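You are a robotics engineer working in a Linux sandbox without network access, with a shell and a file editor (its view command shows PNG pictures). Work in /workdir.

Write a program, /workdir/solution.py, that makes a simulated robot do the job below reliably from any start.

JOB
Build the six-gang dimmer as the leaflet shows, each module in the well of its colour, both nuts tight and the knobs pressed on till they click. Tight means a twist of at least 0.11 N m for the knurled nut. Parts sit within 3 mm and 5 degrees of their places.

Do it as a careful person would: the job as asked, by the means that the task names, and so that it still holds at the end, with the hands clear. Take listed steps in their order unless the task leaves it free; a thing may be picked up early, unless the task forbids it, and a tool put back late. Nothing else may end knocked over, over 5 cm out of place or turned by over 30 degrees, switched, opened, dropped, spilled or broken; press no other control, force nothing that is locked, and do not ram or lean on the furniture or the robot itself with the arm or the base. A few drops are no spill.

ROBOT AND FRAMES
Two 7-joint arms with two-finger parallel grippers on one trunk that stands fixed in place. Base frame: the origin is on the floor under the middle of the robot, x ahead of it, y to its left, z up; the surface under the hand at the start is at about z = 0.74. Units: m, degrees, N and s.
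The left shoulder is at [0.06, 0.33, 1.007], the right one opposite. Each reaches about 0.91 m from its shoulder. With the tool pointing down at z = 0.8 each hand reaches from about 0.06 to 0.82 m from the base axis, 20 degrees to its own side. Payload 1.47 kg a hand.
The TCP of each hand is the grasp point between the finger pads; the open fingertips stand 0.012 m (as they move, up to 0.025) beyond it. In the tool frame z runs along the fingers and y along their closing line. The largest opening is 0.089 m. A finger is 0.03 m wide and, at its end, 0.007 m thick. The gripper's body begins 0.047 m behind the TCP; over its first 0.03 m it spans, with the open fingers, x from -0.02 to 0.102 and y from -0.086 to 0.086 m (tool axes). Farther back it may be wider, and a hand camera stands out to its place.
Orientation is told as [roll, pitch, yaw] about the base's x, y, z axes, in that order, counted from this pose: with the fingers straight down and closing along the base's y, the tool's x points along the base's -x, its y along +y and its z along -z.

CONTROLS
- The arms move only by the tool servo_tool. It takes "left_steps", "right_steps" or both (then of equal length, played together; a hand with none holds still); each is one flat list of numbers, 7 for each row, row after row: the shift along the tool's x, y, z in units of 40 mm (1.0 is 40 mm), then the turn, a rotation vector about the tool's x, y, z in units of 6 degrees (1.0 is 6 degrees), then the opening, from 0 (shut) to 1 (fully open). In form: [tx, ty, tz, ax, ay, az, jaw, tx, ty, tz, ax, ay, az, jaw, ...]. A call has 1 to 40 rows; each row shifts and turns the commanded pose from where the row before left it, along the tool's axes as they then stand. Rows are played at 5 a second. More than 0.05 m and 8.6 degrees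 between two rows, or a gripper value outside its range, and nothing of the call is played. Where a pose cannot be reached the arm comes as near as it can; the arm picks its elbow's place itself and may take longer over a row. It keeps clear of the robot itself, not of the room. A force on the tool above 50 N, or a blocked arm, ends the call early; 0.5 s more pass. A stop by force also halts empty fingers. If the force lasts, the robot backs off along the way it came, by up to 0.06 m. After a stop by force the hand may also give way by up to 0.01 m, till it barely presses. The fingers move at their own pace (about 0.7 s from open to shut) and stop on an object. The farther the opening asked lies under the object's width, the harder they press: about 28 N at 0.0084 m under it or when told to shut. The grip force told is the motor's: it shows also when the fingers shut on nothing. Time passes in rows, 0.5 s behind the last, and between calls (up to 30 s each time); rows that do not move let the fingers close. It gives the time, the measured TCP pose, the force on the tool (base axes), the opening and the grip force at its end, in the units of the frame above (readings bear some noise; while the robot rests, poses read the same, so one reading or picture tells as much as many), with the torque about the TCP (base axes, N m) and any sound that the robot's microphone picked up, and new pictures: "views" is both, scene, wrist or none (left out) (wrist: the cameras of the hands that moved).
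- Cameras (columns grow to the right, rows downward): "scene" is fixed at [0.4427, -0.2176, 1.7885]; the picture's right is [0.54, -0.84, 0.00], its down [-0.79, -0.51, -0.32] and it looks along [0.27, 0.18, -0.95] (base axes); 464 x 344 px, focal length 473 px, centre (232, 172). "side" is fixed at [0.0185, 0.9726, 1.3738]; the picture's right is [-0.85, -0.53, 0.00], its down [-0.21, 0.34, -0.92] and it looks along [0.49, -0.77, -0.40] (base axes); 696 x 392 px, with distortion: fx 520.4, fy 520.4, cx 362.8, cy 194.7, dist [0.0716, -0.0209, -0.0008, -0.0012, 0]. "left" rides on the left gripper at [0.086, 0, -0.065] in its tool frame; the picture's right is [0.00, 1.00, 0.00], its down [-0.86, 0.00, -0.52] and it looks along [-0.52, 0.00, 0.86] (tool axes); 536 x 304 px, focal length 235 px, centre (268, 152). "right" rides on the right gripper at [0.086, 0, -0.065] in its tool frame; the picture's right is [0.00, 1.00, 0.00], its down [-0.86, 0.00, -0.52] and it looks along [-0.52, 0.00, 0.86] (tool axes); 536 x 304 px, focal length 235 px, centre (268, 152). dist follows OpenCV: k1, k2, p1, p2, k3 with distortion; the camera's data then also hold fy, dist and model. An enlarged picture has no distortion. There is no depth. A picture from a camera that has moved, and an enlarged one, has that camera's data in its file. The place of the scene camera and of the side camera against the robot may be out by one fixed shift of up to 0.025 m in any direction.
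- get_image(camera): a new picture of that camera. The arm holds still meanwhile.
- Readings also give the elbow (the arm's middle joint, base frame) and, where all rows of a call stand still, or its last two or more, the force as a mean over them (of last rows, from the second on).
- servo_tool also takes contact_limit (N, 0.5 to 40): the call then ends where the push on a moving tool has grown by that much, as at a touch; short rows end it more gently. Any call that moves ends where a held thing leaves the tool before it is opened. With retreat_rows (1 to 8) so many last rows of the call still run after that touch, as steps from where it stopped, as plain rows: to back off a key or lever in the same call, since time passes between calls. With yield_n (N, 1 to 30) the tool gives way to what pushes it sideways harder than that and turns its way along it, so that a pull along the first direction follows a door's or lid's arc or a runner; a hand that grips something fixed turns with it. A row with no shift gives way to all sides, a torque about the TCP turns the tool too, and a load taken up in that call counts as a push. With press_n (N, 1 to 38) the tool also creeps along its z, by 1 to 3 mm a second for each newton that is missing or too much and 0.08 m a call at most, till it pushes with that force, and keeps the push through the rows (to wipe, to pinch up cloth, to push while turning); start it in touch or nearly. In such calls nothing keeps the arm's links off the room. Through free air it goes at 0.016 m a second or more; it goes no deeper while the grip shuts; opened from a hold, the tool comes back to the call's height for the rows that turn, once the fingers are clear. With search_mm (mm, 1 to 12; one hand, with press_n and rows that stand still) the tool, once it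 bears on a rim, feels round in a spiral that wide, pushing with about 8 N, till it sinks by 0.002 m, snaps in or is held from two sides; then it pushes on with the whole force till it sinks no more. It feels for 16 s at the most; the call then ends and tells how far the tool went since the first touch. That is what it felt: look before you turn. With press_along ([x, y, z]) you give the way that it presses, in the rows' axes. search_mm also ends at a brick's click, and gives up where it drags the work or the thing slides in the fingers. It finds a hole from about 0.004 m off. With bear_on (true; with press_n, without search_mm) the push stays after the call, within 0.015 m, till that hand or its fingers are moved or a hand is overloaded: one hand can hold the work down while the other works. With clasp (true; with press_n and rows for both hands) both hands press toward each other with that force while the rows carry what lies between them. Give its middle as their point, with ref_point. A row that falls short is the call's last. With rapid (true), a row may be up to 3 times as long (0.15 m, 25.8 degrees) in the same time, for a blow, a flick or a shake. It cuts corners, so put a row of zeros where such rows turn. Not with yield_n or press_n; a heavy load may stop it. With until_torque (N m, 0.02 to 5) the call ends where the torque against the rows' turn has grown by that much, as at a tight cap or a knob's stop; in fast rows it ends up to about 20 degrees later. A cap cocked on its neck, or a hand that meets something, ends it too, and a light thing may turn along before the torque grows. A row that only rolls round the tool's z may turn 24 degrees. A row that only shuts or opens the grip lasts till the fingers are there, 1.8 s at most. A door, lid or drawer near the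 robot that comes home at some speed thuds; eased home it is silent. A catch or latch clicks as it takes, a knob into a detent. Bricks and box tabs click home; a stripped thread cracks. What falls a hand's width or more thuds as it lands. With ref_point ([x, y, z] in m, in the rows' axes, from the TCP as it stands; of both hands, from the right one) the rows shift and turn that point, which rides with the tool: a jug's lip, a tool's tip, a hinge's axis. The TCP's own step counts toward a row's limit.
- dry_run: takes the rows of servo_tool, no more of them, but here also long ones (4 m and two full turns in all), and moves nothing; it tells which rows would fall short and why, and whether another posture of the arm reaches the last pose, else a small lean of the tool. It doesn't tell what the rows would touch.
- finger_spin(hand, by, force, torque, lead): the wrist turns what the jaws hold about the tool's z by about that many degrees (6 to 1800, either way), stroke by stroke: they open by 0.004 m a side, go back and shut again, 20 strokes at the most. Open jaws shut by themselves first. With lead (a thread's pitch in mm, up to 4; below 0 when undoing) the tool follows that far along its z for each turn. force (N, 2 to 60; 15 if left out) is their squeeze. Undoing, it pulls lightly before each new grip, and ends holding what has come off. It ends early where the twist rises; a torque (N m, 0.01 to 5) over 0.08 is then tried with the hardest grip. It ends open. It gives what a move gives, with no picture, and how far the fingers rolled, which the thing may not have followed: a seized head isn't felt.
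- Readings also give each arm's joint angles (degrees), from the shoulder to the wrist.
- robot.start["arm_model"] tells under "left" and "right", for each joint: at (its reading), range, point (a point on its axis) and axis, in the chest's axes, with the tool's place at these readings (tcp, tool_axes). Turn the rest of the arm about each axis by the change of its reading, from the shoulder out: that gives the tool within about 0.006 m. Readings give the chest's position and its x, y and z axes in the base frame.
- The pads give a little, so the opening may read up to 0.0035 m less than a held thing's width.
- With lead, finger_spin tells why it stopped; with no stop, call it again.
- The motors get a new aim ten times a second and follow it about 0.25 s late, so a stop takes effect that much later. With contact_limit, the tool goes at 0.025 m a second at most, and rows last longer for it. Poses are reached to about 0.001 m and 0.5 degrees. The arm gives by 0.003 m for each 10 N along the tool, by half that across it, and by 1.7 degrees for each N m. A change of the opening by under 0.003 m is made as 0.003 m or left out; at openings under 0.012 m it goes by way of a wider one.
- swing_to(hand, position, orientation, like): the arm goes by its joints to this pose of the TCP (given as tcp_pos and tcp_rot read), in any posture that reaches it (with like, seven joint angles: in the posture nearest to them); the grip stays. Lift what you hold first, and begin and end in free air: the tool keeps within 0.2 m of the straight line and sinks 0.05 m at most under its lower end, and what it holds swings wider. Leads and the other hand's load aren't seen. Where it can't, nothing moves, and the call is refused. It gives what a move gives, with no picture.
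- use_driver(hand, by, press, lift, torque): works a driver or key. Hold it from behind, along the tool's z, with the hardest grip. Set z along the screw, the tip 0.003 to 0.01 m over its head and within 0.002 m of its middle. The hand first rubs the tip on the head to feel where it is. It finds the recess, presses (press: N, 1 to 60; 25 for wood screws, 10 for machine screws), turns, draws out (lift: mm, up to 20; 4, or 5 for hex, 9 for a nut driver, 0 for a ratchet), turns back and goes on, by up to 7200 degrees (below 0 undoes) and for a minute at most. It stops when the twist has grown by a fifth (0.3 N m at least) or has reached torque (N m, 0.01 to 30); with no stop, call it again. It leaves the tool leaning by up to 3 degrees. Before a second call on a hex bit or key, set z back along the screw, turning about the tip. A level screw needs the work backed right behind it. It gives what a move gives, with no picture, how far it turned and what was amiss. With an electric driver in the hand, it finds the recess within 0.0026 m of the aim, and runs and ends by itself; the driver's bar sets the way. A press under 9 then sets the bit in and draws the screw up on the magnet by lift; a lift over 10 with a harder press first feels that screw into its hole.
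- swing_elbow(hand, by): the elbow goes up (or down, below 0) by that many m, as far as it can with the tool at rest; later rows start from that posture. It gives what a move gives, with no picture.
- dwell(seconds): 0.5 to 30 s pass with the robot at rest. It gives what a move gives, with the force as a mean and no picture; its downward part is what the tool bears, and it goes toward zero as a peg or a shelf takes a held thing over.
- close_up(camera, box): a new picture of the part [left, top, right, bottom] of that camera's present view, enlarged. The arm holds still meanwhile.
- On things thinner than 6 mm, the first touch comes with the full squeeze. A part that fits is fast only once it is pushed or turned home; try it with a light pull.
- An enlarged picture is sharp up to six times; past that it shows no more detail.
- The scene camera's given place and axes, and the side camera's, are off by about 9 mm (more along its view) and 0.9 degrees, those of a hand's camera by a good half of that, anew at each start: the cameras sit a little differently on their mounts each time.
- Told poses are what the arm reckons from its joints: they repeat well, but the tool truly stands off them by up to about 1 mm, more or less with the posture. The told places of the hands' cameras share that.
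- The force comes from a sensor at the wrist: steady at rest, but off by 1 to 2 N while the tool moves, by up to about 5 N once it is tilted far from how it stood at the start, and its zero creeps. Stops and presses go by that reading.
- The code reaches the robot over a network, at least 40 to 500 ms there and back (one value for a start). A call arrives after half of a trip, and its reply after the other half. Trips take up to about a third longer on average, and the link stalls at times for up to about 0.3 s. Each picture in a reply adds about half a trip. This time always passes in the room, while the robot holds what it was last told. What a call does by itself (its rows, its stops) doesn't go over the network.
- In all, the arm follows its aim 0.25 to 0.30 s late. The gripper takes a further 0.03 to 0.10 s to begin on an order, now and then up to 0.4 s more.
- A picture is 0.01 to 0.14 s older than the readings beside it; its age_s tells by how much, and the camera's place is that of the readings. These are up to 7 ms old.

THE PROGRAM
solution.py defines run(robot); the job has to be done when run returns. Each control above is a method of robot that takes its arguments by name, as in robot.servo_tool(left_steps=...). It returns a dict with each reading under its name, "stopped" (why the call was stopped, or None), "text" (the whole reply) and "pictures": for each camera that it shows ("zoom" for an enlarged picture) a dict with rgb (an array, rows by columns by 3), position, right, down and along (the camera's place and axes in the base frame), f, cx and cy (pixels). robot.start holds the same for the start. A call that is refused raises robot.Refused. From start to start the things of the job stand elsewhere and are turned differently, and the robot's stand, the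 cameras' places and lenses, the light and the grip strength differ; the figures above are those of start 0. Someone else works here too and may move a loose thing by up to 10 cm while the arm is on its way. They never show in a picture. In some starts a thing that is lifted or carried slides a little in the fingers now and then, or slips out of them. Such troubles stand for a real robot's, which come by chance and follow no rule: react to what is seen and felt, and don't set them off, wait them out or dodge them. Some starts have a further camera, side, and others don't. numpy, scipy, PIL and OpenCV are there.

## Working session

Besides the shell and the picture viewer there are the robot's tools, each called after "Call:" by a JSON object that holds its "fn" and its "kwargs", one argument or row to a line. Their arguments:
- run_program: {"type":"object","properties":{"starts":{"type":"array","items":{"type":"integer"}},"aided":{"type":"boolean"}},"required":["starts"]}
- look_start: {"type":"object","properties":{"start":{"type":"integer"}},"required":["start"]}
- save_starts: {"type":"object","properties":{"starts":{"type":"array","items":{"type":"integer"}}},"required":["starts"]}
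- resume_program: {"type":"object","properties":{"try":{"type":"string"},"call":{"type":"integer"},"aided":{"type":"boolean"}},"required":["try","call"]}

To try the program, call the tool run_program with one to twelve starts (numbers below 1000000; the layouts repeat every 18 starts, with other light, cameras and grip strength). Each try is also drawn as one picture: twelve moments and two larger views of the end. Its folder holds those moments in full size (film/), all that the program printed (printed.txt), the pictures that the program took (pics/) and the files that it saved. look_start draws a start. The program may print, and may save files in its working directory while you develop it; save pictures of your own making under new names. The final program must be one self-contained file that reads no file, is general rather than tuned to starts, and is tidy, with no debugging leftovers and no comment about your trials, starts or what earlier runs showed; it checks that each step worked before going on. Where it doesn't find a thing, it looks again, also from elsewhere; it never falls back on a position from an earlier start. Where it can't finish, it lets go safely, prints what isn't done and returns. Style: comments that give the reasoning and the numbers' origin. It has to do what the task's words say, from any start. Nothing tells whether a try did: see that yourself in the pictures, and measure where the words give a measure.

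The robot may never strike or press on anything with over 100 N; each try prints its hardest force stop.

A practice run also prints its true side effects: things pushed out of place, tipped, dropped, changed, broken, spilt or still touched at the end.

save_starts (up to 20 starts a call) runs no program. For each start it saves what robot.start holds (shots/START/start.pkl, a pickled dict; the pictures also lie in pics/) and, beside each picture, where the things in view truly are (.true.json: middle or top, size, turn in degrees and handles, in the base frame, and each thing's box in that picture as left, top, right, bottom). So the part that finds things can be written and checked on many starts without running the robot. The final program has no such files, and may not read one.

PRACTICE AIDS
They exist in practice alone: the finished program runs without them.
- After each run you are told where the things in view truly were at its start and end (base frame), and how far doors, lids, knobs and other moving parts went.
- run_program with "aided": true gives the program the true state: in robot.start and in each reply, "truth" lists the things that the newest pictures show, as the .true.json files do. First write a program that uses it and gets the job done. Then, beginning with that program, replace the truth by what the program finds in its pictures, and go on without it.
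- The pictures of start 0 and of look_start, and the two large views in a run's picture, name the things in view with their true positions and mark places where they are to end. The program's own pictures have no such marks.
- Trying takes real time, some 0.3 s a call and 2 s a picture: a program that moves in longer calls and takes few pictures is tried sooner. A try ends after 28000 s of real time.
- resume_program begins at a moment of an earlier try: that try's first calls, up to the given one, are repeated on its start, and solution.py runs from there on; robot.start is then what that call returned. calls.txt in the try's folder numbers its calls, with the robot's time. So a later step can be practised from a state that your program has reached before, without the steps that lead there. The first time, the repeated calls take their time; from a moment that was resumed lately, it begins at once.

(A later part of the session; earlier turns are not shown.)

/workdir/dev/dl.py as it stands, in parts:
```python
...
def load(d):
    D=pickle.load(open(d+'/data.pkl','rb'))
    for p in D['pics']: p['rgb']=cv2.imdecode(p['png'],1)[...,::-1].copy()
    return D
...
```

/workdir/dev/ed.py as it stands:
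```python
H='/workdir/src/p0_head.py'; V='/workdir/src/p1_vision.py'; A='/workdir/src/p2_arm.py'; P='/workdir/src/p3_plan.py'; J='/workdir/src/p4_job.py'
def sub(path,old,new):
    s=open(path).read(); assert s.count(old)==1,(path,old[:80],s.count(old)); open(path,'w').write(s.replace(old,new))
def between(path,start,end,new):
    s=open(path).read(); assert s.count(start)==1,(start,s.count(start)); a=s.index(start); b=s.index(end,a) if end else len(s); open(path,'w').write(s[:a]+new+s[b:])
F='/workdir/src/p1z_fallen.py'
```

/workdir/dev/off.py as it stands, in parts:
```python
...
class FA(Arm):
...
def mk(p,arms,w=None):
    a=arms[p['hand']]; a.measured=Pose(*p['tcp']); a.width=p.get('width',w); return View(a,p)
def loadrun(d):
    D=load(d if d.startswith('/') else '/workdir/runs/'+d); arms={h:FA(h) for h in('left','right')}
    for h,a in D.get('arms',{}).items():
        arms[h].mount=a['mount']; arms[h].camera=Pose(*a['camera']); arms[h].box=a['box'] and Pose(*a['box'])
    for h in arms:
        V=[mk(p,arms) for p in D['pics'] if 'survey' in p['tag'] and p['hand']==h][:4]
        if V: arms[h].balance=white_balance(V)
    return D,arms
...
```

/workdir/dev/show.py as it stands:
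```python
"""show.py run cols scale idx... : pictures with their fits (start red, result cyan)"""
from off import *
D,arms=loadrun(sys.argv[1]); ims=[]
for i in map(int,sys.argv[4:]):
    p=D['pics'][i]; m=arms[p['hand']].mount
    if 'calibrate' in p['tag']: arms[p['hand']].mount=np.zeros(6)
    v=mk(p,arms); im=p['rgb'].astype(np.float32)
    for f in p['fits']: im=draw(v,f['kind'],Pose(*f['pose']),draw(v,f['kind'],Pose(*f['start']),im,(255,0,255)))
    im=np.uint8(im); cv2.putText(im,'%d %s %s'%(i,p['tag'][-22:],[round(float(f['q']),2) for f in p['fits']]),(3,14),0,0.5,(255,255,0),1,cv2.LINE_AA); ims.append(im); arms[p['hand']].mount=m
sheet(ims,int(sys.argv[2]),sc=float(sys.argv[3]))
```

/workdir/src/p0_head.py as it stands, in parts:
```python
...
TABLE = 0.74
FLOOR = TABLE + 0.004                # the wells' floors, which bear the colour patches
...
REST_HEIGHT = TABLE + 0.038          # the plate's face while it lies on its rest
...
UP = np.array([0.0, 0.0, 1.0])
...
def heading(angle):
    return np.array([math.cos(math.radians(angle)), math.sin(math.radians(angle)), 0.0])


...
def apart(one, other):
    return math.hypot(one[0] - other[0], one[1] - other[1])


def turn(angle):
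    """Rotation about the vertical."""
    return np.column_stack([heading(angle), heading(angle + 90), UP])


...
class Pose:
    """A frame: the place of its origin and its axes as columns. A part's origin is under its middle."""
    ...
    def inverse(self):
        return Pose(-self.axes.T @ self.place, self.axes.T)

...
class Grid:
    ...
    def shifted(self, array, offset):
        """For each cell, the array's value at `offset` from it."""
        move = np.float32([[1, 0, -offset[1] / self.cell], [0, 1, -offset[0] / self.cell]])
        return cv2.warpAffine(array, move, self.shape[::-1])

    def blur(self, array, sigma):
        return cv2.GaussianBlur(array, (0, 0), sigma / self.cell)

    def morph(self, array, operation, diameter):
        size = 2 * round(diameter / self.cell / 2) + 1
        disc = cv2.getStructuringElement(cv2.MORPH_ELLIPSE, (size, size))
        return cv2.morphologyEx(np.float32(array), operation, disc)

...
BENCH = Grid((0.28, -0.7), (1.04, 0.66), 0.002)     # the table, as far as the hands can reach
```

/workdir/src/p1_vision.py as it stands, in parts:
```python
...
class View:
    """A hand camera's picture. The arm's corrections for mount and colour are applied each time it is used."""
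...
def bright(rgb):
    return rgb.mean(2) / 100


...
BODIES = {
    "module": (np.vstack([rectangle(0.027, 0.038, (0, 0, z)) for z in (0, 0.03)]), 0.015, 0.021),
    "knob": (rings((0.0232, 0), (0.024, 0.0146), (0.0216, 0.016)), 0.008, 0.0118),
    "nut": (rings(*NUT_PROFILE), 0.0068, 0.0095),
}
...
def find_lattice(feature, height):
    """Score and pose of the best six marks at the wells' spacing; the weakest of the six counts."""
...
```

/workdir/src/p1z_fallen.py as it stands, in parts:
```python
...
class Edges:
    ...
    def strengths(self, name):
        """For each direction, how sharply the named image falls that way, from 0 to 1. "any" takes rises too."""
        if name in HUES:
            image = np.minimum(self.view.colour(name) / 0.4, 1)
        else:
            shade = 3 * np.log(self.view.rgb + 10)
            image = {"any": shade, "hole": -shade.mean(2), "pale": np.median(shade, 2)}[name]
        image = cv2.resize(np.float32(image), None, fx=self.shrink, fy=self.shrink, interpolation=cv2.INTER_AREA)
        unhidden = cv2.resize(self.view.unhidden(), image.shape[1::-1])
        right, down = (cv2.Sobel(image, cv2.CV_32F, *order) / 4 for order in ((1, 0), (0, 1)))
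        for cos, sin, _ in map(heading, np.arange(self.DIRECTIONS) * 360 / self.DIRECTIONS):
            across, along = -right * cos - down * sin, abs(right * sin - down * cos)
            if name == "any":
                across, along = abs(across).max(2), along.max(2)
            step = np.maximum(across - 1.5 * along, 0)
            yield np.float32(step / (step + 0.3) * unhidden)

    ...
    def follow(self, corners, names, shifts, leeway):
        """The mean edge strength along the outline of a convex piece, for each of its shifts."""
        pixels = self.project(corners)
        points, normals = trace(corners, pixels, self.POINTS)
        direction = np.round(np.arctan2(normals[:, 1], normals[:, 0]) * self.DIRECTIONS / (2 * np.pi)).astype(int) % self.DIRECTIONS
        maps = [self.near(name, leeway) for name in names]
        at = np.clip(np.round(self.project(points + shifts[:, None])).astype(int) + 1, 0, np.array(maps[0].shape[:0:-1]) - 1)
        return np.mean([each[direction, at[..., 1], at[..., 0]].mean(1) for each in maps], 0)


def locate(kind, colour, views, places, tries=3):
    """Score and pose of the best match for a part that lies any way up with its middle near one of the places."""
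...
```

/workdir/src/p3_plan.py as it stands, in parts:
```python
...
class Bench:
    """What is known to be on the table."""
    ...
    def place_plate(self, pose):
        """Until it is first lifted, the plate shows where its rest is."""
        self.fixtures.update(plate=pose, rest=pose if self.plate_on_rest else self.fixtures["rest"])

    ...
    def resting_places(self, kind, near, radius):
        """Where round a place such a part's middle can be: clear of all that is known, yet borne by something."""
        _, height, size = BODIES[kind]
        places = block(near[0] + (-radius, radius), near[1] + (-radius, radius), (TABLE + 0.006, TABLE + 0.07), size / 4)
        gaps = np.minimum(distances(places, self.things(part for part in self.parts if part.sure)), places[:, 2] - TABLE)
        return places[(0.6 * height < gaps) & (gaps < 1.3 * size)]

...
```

View /tmp/m.png

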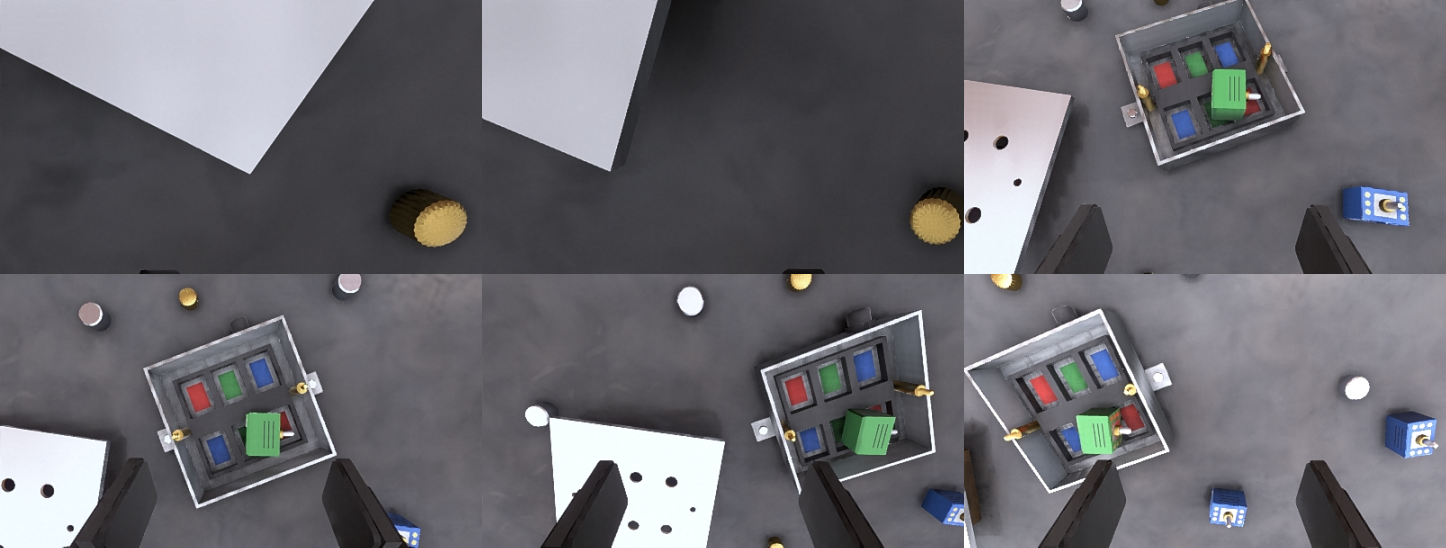

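```bash
cd /workdir/dev; cat > t19.py <<'E'
from off import *
import json,resource,time
a=FA('left'); a.width=0.0888; views=[]
for n in (206,209,211,215):
    p=json.load(open('/workdir/runs/035_start251/pics/%d_zoom.json'%n)); p['rgb']=cv2.imread('/workdir/runs/035_start251/pics/%d_zoom.png'%n)[...,::-1]
    cam=Pose(p['position'],np.column_stack([p[k] for k in('right','down','along')]))
    a.measured=cam@Pose((0.086,0,-0.065),np.column_stack([(0,1,0),(-0.857,0,-0.515),(-0.515,0,0.857)])).inverse(); views.append(View(a,p))
b=Bench(); b.fixtures['box']=Pose((0.61,0.12,FLOOR),turn(90)); b.place_plate(Pose((0.596,0.353,REST_HEIGHT),turn(61)))
for kind in ('module','nut','knob'):
    pl=b.resting_places(kind,np.array([0.61,0.12,0.77]),0.11); t=time.time()
    s,p=locate(kind,'green',views,pl); print(kind,len(pl),s,p(UP*BODIES[kind][1])*1000,p.tilt,'%.1fs'%(time.time()-t),resource.getrusage(0).ru_maxrss//1024,'MB')
E
python t19.py
```

```text
module 10653 0.39655268 [582.65 109.21 770.  ] 179.99999879258172 9.8s 1505 MB
nut 47352 0.18900791 [577.02  89.74 763.44] 113.50354209885874 9.2s 1583 MB
knob 34012 0.39414614 [582.9   82.17 767.53] 86.6851260987717 6.1s 1583 MB
```

```bash
cd /workdir/dev; python - <<'E'
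from ed import *
sub(F,'"""For each direction, how sharply the named image falls that way, from 0 to 1. "any" takes rises too."""','"""For each direction, how sharply the named image falls that way, in bytes to spare memory. "any" takes rises too."""')
sub(F,"yield np.float32(step / (step + 0.3) * unhidden)","yield np.uint8(255 * step / (step + 0.3) * unhidden)")
sub(F,'''"""The mean edge strength along the outline of a convex piece, for each of its shifts."""''','''"""The mean edge strength (0 to 1) along the outline of a convex piece, for each of its shifts."""''')
sub(F,"for each in maps], 0)","for each in maps], 0) / 255")
E
python t19.py; cd ..; grep -E "SETBACK|SABOT|RECOUNT|LOCATE|PLAN" runs/035_start272/log.txt | awk '$1>770 && $1<2300' | cut -c1-210
```

```text
module 10653 0.39482230392156864 [582.65 109.21 770.  ] 179.99999879258172 7.8s 453 MB
nut 47352 0.21521139705882356 [579.96  84.84 768.57] 61.95590932370987 7.5s 478 MB
knob 34012 0.3914215686274509 [582.9   82.17 767.53] 86.6851260987717 5.4s 478 MB
 776.4 fetch/insert SABOTAGE [690.7, -117.0, 818.2]
 776.4 fetch/insert SETBACK the part slipped out of the fingers (sabotage)
 838.0 take_stock RECOUNT 158 [('module', 'blue')] [('k', 280.0, -614.0), ('k', 678.0, 288.0), ('k', 700.0, 282.0), ('k', 280.0, -230.0)]
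 855.7 search LOCATE 170 module blue 0.01 [297.8, -189.3, 755.8] tilt 85 near [280.0, -230.0, 758.0] 576
 878.3 search LOCATE 174 module blue -0.01 [683.0, 260.8, 780.5] tilt 127 near [700.0, 280.0, 773.0] 1009
 905.5 search LOCATE 178 module blue 0.03 [662.3, 253.7, 762.6] tilt 128 near [677.0, 286.0, 774.0] 1030
 928.8 search LOCATE 182 module blue 0.03 [293.4, -648.2, 739.7] tilt 155 near [280.0, -614.0, 758.0] 576
 950.1 search LOCATE 186 module blue 0.51 [697.1, -111.8, 766.7] tilt 88 near [661.0, -80.0, 778.0] 10785
 969.1 search LOCATE 190 module blue 0.49 [697.1, -110.9, 766.2] tilt 90 near [695.0, -113.0, 787.0] 830
 969.1 rescue PLAN none
 969.1 fetch PLAN none
 969.1 fetch SETBACK no part that is needed can be taken
1030.6 take_stock RECOUNT 197 [('module', 'blue')] [('k', 598.0, 2.0), ('mb', 695.0, -96.0)]
1054.4 search LOCATE 209 module blue 0.49 [697.2, -111.1, 765.5] tilt 90 near [695.0, -112.0, 787.0] 824
1054.4 rescue PLAN none
1054.4 fetch PLAN none
1054.4 fetch SETBACK no part that is needed can be taken
1123.2 take_stock RECOUNT 216 [('module', 'blue')] [('k', 280.0, -554.0), ('k', 280.0, -390.0), ('k', 724.0, 284.0), ('k', 280.0, -426.0), ('mb', 695.0, -96.0)]
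1146.0 search LOCATE 228 module blue 0.49 [696.8, -110.7, 766.6] tilt 92 near [695.0, -112.0, 787.0] 821
1146.0 rescue PLAN none
1146.0 fetch PLAN none
1146.0 fetch SETBACK no part that is needed can be taken
1217.2 take_stock RECOUNT 235 [('module', 'blue')] [('k', 280.0, -48.0), ('k', 674.0, 290.0), ('k', 702.0, 280.0), ('k', 280.0, -224.0), ('mb', 695.0, -96.0)]
1239.6 search LOCATE 247 module blue 0.50 [697.2, -111.4, 765.9] tilt 89 near [695.0, -112.0, 787.0] 826
1239.6 rescue PLAN none
1239.6 fetch PLAN none
1239.6 fetch SETBACK no part that is needed can be taken
1301.0 take_stock RECOUNT 254 [('module', 'blue')] [('k', 614.0, 6.0), ('mb', 695.0, -97.0)]
1324.9 search LOCATE 266 module blue 0.48 [696.8, -111.5, 765.8] tilt 89 near [695.0, -113.0, 787.0] 820
1324.9 rescue PLAN left ('module', 'blue', [696.8, -111.5, 765.8], 89) lean 30>55 w 0.038 0.044 facing -82 cost 18.7 clear 1.2 None None cpu 1.0
1374.9 search LOCATE 270 module blue 0.60 [581.4, 59.0, 753.5] tilt 90 near [580.0, 60.0, 758.0] 576
1374.9 rescue PLAN left ('module', 'blue', [581.4, 59.0, 753.5], 90) lean -15>55 w 0.038 0.05 facing -28 cost 1.3 clear 7.0 None None cpu 0.2
1416.6 search LOCATE 274 module blue 0.89 [555.3, 63.2, 755.0] tilt 0 near [560.0, 60.0, 758.0] 576
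1416.6 fetch PLAN right ('module', 'blue', [555.3, 63.2, 755.0], 0) lean 0>0 w 0.038 0.05 facing -28 cost 1.9 clear 21.9 [-35.6, -30.0] 0 cpu 0.0
1433.0 fetch PLAN right ('module', 'blue', [555.4, 62.0, 755.0], 0) lean 0>0 w 0.038 0.05 facing -29 cost 1.4 clear 22.5 [-35.6, -30.0] 0 cpu 0.0
1451.6 fetch/insert SABOTAGE [690.5, -116.2, 824.9]
1451.6 fetch/insert SETBACK the part slipped out of the fingers (sabotage)
1511.2 take_stock RECOUNT 284 [('module', 'blue')] [('k', 280.0, -392.0), ('k', 720.0, 286.0), ('k', 280.0, -430.0), ('k', 280.0, -570.0)]
1532.2 search LOCATE 296 module blue 0.02 [318.5, -563.1, 742.8] tilt 141 near [280.0, -570.0, 758.0] 576
1552.6 search LOCATE 300 module blue 0.01 [297.5, -448.8, 741.2] tilt 133 near [280.0, -430.0, 758.0] 576
1573.5 look/travel SETBACK the left hand does not get to [0.721 0.416 0.864]
1593.0 search LOCATE 306 module blue 0.01 [314.2, -385.9, 760.7] tilt 143 near [280.0, -392.0, 758.0] 576
1622.6 search LOCATE 310 module blue 0.80 [689.9, -114.7, 761.7] tilt 24 near [661.0, -80.0, 778.0] 10785
1641.6 search LOCATE 314 module blue 0.73 [690.1, -114.3, 761.4] tilt 23 near [689.0, -115.0, 787.0] 860
1641.6 rescue PLAN right ('module', 'blue', [690.1, -114.3, 761.4], 23) lean 0>15 w 0.038 0.05 facing 92 cost 5.7 clear 2.8 None None cpu 0.9
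1685.7 search LOCATE 318 module blue 0.81 [682.1, -239.2, 755.0] tilt 0 near [680.0, -240.0, 758.0] 576
1685.7 fetch PLAN right ('module', 'blue', [682.1, -239.2, 755.0], 0) lean 0>0 w 0.038 0.05 facing 8 cost 0.7 clear 31.6 [-35.6, -30.0] 0 cpu 0.0
1696.7 fetch PLAN right ('module', 'blue', [682.1, -239.6, 755.0], 0) lean 0>0 w 0.038 0.05 facing 8 cost 0.7 clear 31.8 [-35.6, -30.0] 0 cpu 0.0
1725.5 fit_plate/fetch PLAN right ('knob', None, [760.0, -166.0, 748.0], 0) lean 10>10 w 0.024 0.036 facing -0 cost 4.6 clear 13.4 None None cpu 0.0
1729.7 fit_plate/fetch PLAN right ('knob', None, [759.8, -167.7, 748.0], 0) lean 10>10 w 0.024 0.036 facing -0 cost 4.6 clear 13.4 None None cpu 0.0
1752.5 fit_plate PLAN right None lean 45>45 w 0.051 0.063 facing 72 cost 1.0 clear 34.3 None 0 cpu 0.0
1781.1 carry_plate/travel SABOTAGE [668.7, -10.2, 845.3]
1781.1 carry_plate/travel SETBACK the part slipped out of the fingers (sabotage)
1829.9 take_stock RECOUNT 331 [] [('k', 648.0, 62.0), ('k', 650.0, 108.0), ('k', 708.0, 54.0), ('k', 706.0, 4.0)]
1829.9 fit_plate PLAN right None lean 45>45 w 0.051 0.063 facing 88 cost 1.3 clear 25.9 None 0 cpu 0.0
1843.1 fit_plate/see_plate SETBACK the plate is not seen well enough
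1883.3 take_stock RECOUNT 345 [] [('k', 760.0, 56.0), ('k', 710.0, 66.0), ('k', 650.0, 120.0), ('k', 648.0, 70.0)]
1883.3 fit_plate PLAN right None lean 45>45 w 0.051 0.063 facing 92 cost 1.4 clear 22.1 None 0 cpu 0.0
1895.4 fit_plate/see_plate SETBACK the plate is not seen well enough
1942.5 take_stock RECOUNT 359 [] [('k', 706.0, 50.0), ('k', 654.0, 100.0), ('k', 714.0, 94.0), ('k', 646.0, 64.0)]
1942.5 fit_plate PLAN left None lean 45>45 w 0.051 0.063 facing -88 cost 3.6 clear 25.8 None 180 cpu 0.0
1959.7 fit_plate/see_plate SETBACK the plate is not seen well enough
2006.9 take_stock RECOUNT 373 [] [('k', 654.0, 106.0), ('k', 648.0, 62.0), ('k', 708.0, 54.0), ('k', 704.0, 4.0)]
2006.9 fit_plate PLAN left None lean 45>45 w 0.051 0.063 facing -88 cost 11.6 clear 21.1 None 180 cpu 0.0
2020.8 fit_plate/see_plate SETBACK the plate is not seen well enough
2058.2 take_stock RECOUNT 387 [] [('k', 760.0, 54.0), ('k', 710.0, 66.0), ('k', 650.0, 120.0), ('k', 648.0, 70.0)]
2058.2 fit_plate PLAN left None lean 45>45 w 0.051 0.063 facing -88 cost 9.6 clear 25.9 None 180 cpu 0.0
2072.9 fit_plate/see_plate SETBACK the plate is not seen well enough
2111.6 take_stock RECOUNT 401 [] [('k', 706.0, 50.0), ('k', 654.0, 100.0), ('k', 714.0, 94.0), ('k', 646.0, 62.0)]
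2111.6 fit_plate PLAN right None lean 45>45 w 0.051 0.063 facing 92 cost 19.4 clear 22.3 None 0 cpu 0.0
2128.4 fit_plate/see_plate SETBACK the plate is not seen well enough
2179.7 take_stock RECOUNT 415 [] [('k', 280.0, -364.0), ('k', 280.0, -180.0), ('k', 280.0, -612.0), ('k', 280.0, -222.0)]
2179.7 fit_plate PLAN right None lean 45>45 w 0.051 0.063 facing 84 cost 1.2 clear 19.2 None 0 cpu 0.0
2220.8 fit_plate/carry_plate SABOTAGE [659.3, -85.0, 817.9]
2220.8 fit_plate/carry_plate SETBACK the part slipped out of the fingers (sabotage)
2263.3 take_stock RECOUNT 430 [] [('k', 610.0, 24.0)]
2263.3 fit_plate PLAN right None lean 45>45 w 0.051 0.063 facing 88 cost 25.3 clear 33.5 None 0 cpu 0.0
2273.7 fetch PLAN right ('nut', None, [624.0, -196.4, 746.8], 0) lean 0>0 w 0.018 0.03 facing 75 cost 1.2 clear 8.2 [61.0, 0.0] 0 cpu 0.4
2277.7 fetch PLAN right ('nut', None, [623.8, -197.0, 746.8], 0) lean 0>0 w 0.018 0.03 facing 75 cost 1.2 clear 8.7 [61.0, 0.0] 0 cpu 0.1
```

```bash
cd /workdir; for f in runs/0[123]*/log.txt; do awk -v f=$f '/PLAN/{p=$0} /SETBACK the part slipped/ && !/sabotage/{split(p,a," "); print substr(f,6,13), $1, $2, a[4], a[5], "dt", $1-a[1]}' $f; done | column -c 200 | head -40; cd dev; grep FIT ../runs/035_start272/log.txt | awk '$1>1800 && $1<2300' | grep plate | cut -c1-170
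```

```text
1843.1 fit_plate/see_plate FIT 344 plate q 0.14 [666.6, -97.9, 770.7] yaw 87.4 d [0.2, -2.6, 0.7] [-0.4, 0.1, -0.6]
1843.1 fit_plate/see_plate FIT 344 plate q 0.31 [670.4, -98.2, 771.6] yaw 87.8 d [-0.0, -6.4, 1.6] [-3.8, -7.6, -0.4]
1843.1 fit_plate/see_plate FIT 344 plate q 0.30 [670.4, -98.2, 771.6] yaw 87.8 d [0.0, 0.0, -0.1] [-0.0, -0.0, -0.0]
1895.4 fit_plate/see_plate FIT 358 plate q 0.18 [660.6, -97.4, 768.5] yaw 88.5 d [-1.3, -2.7, -1.5] [0.5, 0.2, 0.5]
1895.4 fit_plate/see_plate FIT 358 plate q 0.26 [646.6, -98.2, 773.4] yaw 89.7 d [-2.6, 11.3, 3.4] [0.5, 0.1, 1.7]
1895.4 fit_plate/see_plate FIT 358 plate q 0.28 [648.1, -97.5, 773.3] yaw 91.3 d [0.7, -1.5, -0.1] [3.9, -6.9, 1.9]
1959.7 fit_plate/see_plate FIT 372 plate q 0.15 [655.1, -63.2, 769.9] yaw -92.4 d [1.2, -0.8, -0.1] [-0.5, 0.7, -0.4]
1959.7 fit_plate/see_plate FIT 372 plate q 0.32 [647.2, -63.1, 776.2] yaw -90.6 d [1.4, -8.8, 6.2] [-1.1, -2.3, 1.3]
1959.7 fit_plate/see_plate FIT 372 plate q 0.32 [646.8, -62.7, 777.5] yaw -90.6 d [-0.4, -0.3, 1.3] [-0.0, 0.4, 0.0]
2020.8 fit_plate/see_plate FIT 386 plate q 0.21 [649.1, -99.0, 768.6] yaw -91.7 d [-0.9, -2.9, -1.4] [0.3, -0.2, 0.3]
2020.8 fit_plate/see_plate FIT 386 plate q 0.23 [648.5, -99.0, 768.7] yaw -89.6 d [-0.8, -3.5, -1.3] [1.3, 2.3, 2.4]
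2020.8 fit_plate/see_plate FIT 386 plate q 0.23 [648.0, -99.5, 765.4] yaw -88.9 d [0.6, -0.6, -3.2] [5.8, 2.5, 0.5]
2072.9 fit_plate/see_plate FIT 400 plate q 0.18 [649.8, -63.5, 769.4] yaw -91.5 d [1.5, -0.2, -0.6] [0.7, -0.3, 0.5]
2072.9 fit_plate/see_plate FIT 400 plate q 0.33 [649.4, -63.8, 772.7] yaw -91.3 d [1.9, -0.5, 2.7] [-2.6, -4.1, 0.6]
2072.9 fit_plate/see_plate FIT 400 plate q 0.32 [649.0, -63.6, 773.5] yaw -91.2 d [-0.2, -0.5, 0.8] [0.3, 0.4, 0.1]
2128.4 fit_plate/see_plate FIT 414 plate q 0.18 [647.0, -97.5, 769.2] yaw 88.0 d [-1.6, 2.9, -0.8] [0.2, -0.0, -0.0]
2128.4 fit_plate/see_plate FIT 414 plate q 0.23 [645.9, -97.7, 776.3] yaw 89.0 d [-1.8, 4.1, 6.3] [0.0, 3.0, 1.0]
2128.4 fit_plate/see_plate FIT 414 plate q 0.23 [645.8, -97.6, 776.6] yaw 89.0 d [0.0, 0.1, 0.3] [-0.1, 0.2, -0.0]
2191.4 fit_plate/see_plate FIT 428 plate q 0.29 [680.4, 92.5, 770.8] yaw 83.2 d [0.6, -0.3, 0.8] [0.2, -1.3, -0.8]
2191.4 fit_plate/see_plate FIT 428 plate q 0.88 [679.8, 91.9, 767.9] yaw 81.8 d [-0.1, 0.2, -2.1] [-2.5, -14.4, -2.5]
2191.4 fit_plate/see_plate FIT 428 plate q 0.88 [679.8, 91.9, 767.9] yaw 81.8 d [-0.0, -0.0, -0.0] [0.0, -0.0, 0.0]
2215.1 carry_plate/see_held FIT 429 plate q 0.76 [660.1, -80.8, 821.9] yaw 89.6 d [-0.4, -0.6, 1.0] [0.1, -0.2, -0.1]
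2273.7 fit_plate/see_plate FIT 443 plate q 0.69 [659.6, -80.4, 774.2] yaw 89.8 d [1.5, 2.5, -3.8] [0.1, -0.4, 1.8]bash: column: command not found
```

```bash
cd /workdir; for f in runs/0[123]*/log.txt; do awk -v f=$f '/PLAN/{p=$0} /SETBACK the part slipped/ && !/sabotage/{match(p,/(module|nut|knob|None)/); split(p,a," "); printf "%s %s %s %.0f; ", substr(f,6,13), $2, substr(p,RSTART,RLENGTH), $1-a[1]}' $f; done; cd dev; python show.py 035_start272 3 0.9 343 344 357 371 413 428
```

```text
024_start12/l handle/insert module 16; 025_start14/l travel/rise module 10; 025_start17/l insert/travel module 13; 025_start17/l travel/rise knob 9; 025_start17/l travel/rise knob 11; 025_start9/lo travel/rise knob 13; 028_start100/ insert/travel module 15; 028_start103/ travel/rise module 9; 028_start103/ insert/travel module 12; 033_start103/ insert/travel module 12; 033_start107/ insert/travel module 14; 033_start107/ insert/travel module 15; 033_start107/ fetch/insert module 18; 034_start103/ insert/travel module 11; 034_start107/ insert/travel module 16; 034_start107/ insert/travel knob 14; 035_start232/ insert/travel module 17; 035_start232/ insert/travel module 17; 035_start246/ insert/travel knob 13; 
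```

View /tmp/m.png

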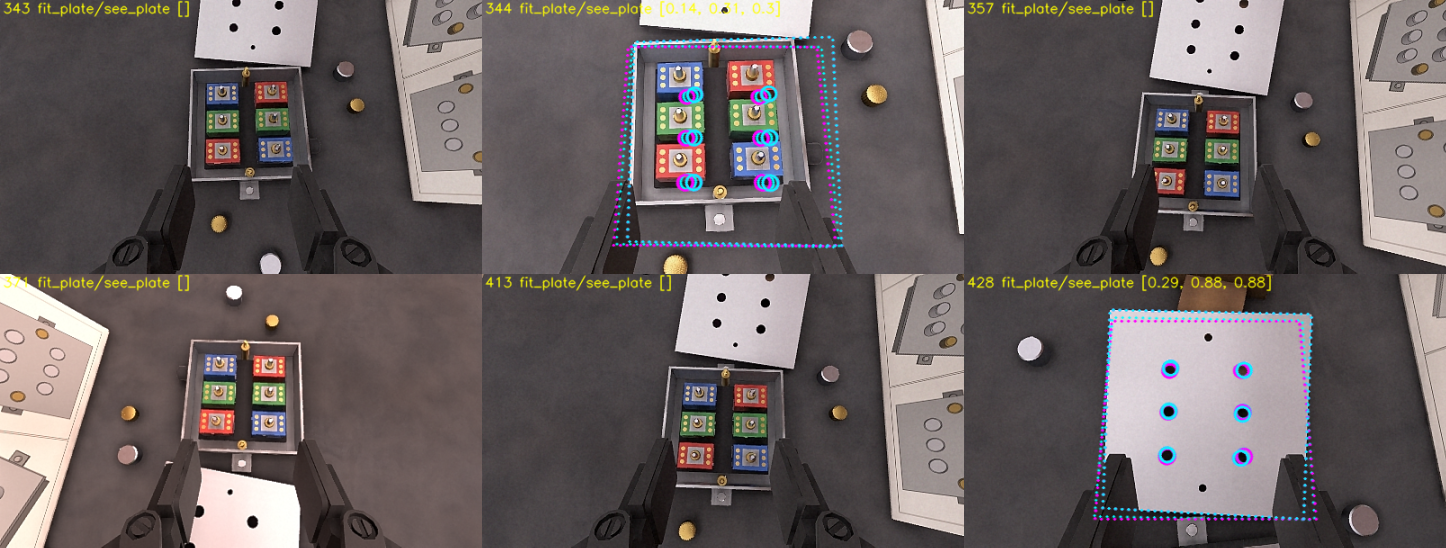

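```bash
cd /workdir/dev; cat > t20.py <<'E'
from off import *
import glob
def old(views,height=REST_HEIGHT):
    plans=[BENCH.blur(view.plan(bright(view.rgb),BENCH,height),0.002) for view in views]
    return find_lattice(sum(BENCH.morph(plan,cv2.MORPH_BLACKHAT,0.02) for plan in plans),height)
def new(views,height=REST_HEIGHT):
    holes=0
    for view in views:
        plan=BENCH.blur(view.plan(bright(view.rgb),BENCH,height),0.002)
        rim=np.sort([BENCH.shifted(plan,heading(a)*0.013) for a in range(0,360,30)],0)[2]
        holes=holes+BENCH.morph(np.maximum(rim-plan,0),cv2.MORPH_DILATE,0.004)
    return find_lattice(holes,height)
for d in sys.argv[1:]:
    D,arms=loadrun(d); P=D['pics']; box=arms['left'].box; out=[]
    for i,p in enumerate(P):
        if p['tag'].endswith('see_plate') and p['f']<240 and P[i+1]['tag'].endswith('see_plate') and not p['fits']:
            f=P[i+1]['fits'][-1]; h=P[i+1]['fits'][0]['start'][0][2]; v=mk(p,arms); r=[g([v],h) for g in(old,new)]
            out.append('%d q%.1f '%(i,f['q'])+' '.join('%.2f/%d'%(s,1000*apart(q.place,f['pose'][0])) for s,q in r))
    print(d,' | '.join(out))
    idx=[i for i,p in enumerate(P) if p['tag'].endswith('survey') and not P[i-1]['tag'].endswith('survey')]
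    for i in ([i for i in idx if 1800<P[i]['time']<2000] if '272' in d else idx[:1]):
        V=[mk(p,arms) for p in P[i:i+12]]
        for g in (old,new):
            if i==idx[0]: r=sorted((g([v]) for v in V),key=lambda f:-f[0]); print('  first',g.__name__,['%.2f/%d'%(s,1000*apart(q.place,r[0][1].place)) for s,q in r[:8]])
            else: print('  ',i,g.__name__,[('%.1f'%s,np.int32(q.place*1000).tolist()) for s,q in (g(V,h) for h in TABLE+np.arange(0.014,0.05,0.008))])
E
python t20.py 035_start272 035_start261 035_start241 035_start246 035_start232 035_start274 035_start216 034_start107
```

```text
035_start272 329 q0.9 1.69/0 1.71/0 | 343 q0.3 0.75/6 0.40/6 | 357 q0.3 0.52/10 0.24/17 | 371 q0.3 0.96/9 0.52/11 | 385 q0.2 0.71/4 0.34/39 | 399 q0.3 0.88/1 0.46/7 | 413 q0.2 0.55/4 0.22/20 | 427 q0.9 1.39/0 1.47/2 | 442 q0.7 0.74/2 0.75/2
   345 old [('2.9', [664, -81, 754]), ('3.3', [664, -71, 762]), ('4.2', [670, -61, 770]), ('3.8', [652, -57, 778]), ('3.3', [664, -49, 786])]
   345 new [('2.1', [680, 84, 754]), ('2.9', [680, 86, 762]), ('3.5', [682, 88, 770]), ('1.6', [682, 84, 778]), ('1.8', [678, 68, 786])]
   359 old [('3.7', [664, -63, 754]), ('4.9', [656, -65, 762]), ('6.9', [658, -61, 770]), ('5.4', [650, -61, 778]), ('3.3', [646, -57, 786])]
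   359 new [('3.5', [680, 100, 754]), ('5.3', [682, 96, 762]), ('5.7', [682, 96, 770]), ('3.5', [676, 90, 778]), ('2.7', [680, 88, 786])]
   373 old [('3.1', [660, -75, 754]), ('2.7', [660, -87, 762]), ('4.0', [670, -99, 770]), ('3.5', [656, -99, 778]), ('2.3', [664, -51, 786])]
   373 new [('1.9', [682, 110, 754]), ('2.8', [682, 90, 762]), ('4.9', [680, 92, 770]), ('3.0', [682, 84, 778]), ('2.0', [682, 80, 786])]
035_start261 181 q1.0 1.73/0 1.78/0 | 184 q0.7 0.60/2 0.62/5
  first old ['1.80/0', '1.71/0', '1.66/0', '1.34/2', '0.33/341', '0.31/332', '0.25/58', '0.20/238']
  first new ['1.83/0', '1.76/0', '1.68/0', '0.27/303', '0.22/330', '0.18/8', '0.11/57', '0.10/297']
035_start241 64 q1.0 1.68/0 1.67/0 | 67 q0.7 0.63/3 0.67/4
  first old ['1.79/0', '1.73/0', '1.71/2', '0.47/58', '0.45/60', '0.33/264', '0.30/263', '0.21/56']
  first new ['1.81/0', '1.78/0', '1.74/2', '0.34/239', '0.34/262', '0.26/262', '0.19/235', '0.17/252']
035_start246 201 q1.0 1.71/0 1.82/0 | 216 q0.7 0.47/0 0.51/1
  first old ['1.74/0', '1.72/0', '1.49/0', '0.33/214', '0.31/60', '0.24/236', '0.20/267', '0.17/247']
  first new ['1.90/0', '1.78/0', '1.64/0', '0.20/214', '0.14/232', '0.11/267', '0.07/450', '0.07/262']
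035_start232 154 q1.0 1.38/0 1.39/0 | 157 q0.7 0.52/2 0.53/3
  first old ['1.59/0', '1.55/4', '1.48/0', '1.40/2', '1.31/2', '0.30/272', '0.25/255', '0.22/278']
  first new ['1.68/0', '1.63/4', '1.60/4', '1.41/2', '0.24/262', '0.14/254', '0.14/244', '0.14/276']
035_start274 231 q1.0 1.57/1 1.56/1 | 246 q0.7 0.59/2 0.64/2
  first old ['1.80/0', '1.79/0', '1.75/2', '1.72/0', '0.33/290', '0.20/284', '0.19/382', '0.19/292']
  first new ['1.88/0', '1.87/0', '1.83/0', '1.76/0', '0.25/290', '0.13/372', '0.10/372', '0.10/396']
035_start216 120 q1.0 1.52/1 1.54/3 | 123 q0.7 0.58/3 0.56/3
  first old ['1.75/0', '1.72/4', '1.65/0', '1.57/2', '1.54/2', '0.30/143', '0.25/205', '0.18/855']
  first new ['1.84/0', '1.83/2', '1.73/0', '1.61/2', '1.59/0', '0.18/178', '0.14/174', '0.10/222']
034_start107 82 q1.0 1.40/1 1.39/1 | 85 q0.7 0.66/3 0.69/5
  first old ['1.76/0', '1.71/0', '1.55/0', '1.48/2', '0.36/244', '0.33/242', '0.24/253', '0.23/59']
  first new ['1.78/0', '0.89/6', '0.34/242', '0.28/244', '0.24/252', '0.23/218', '0.22/225', '0.13/342']
```

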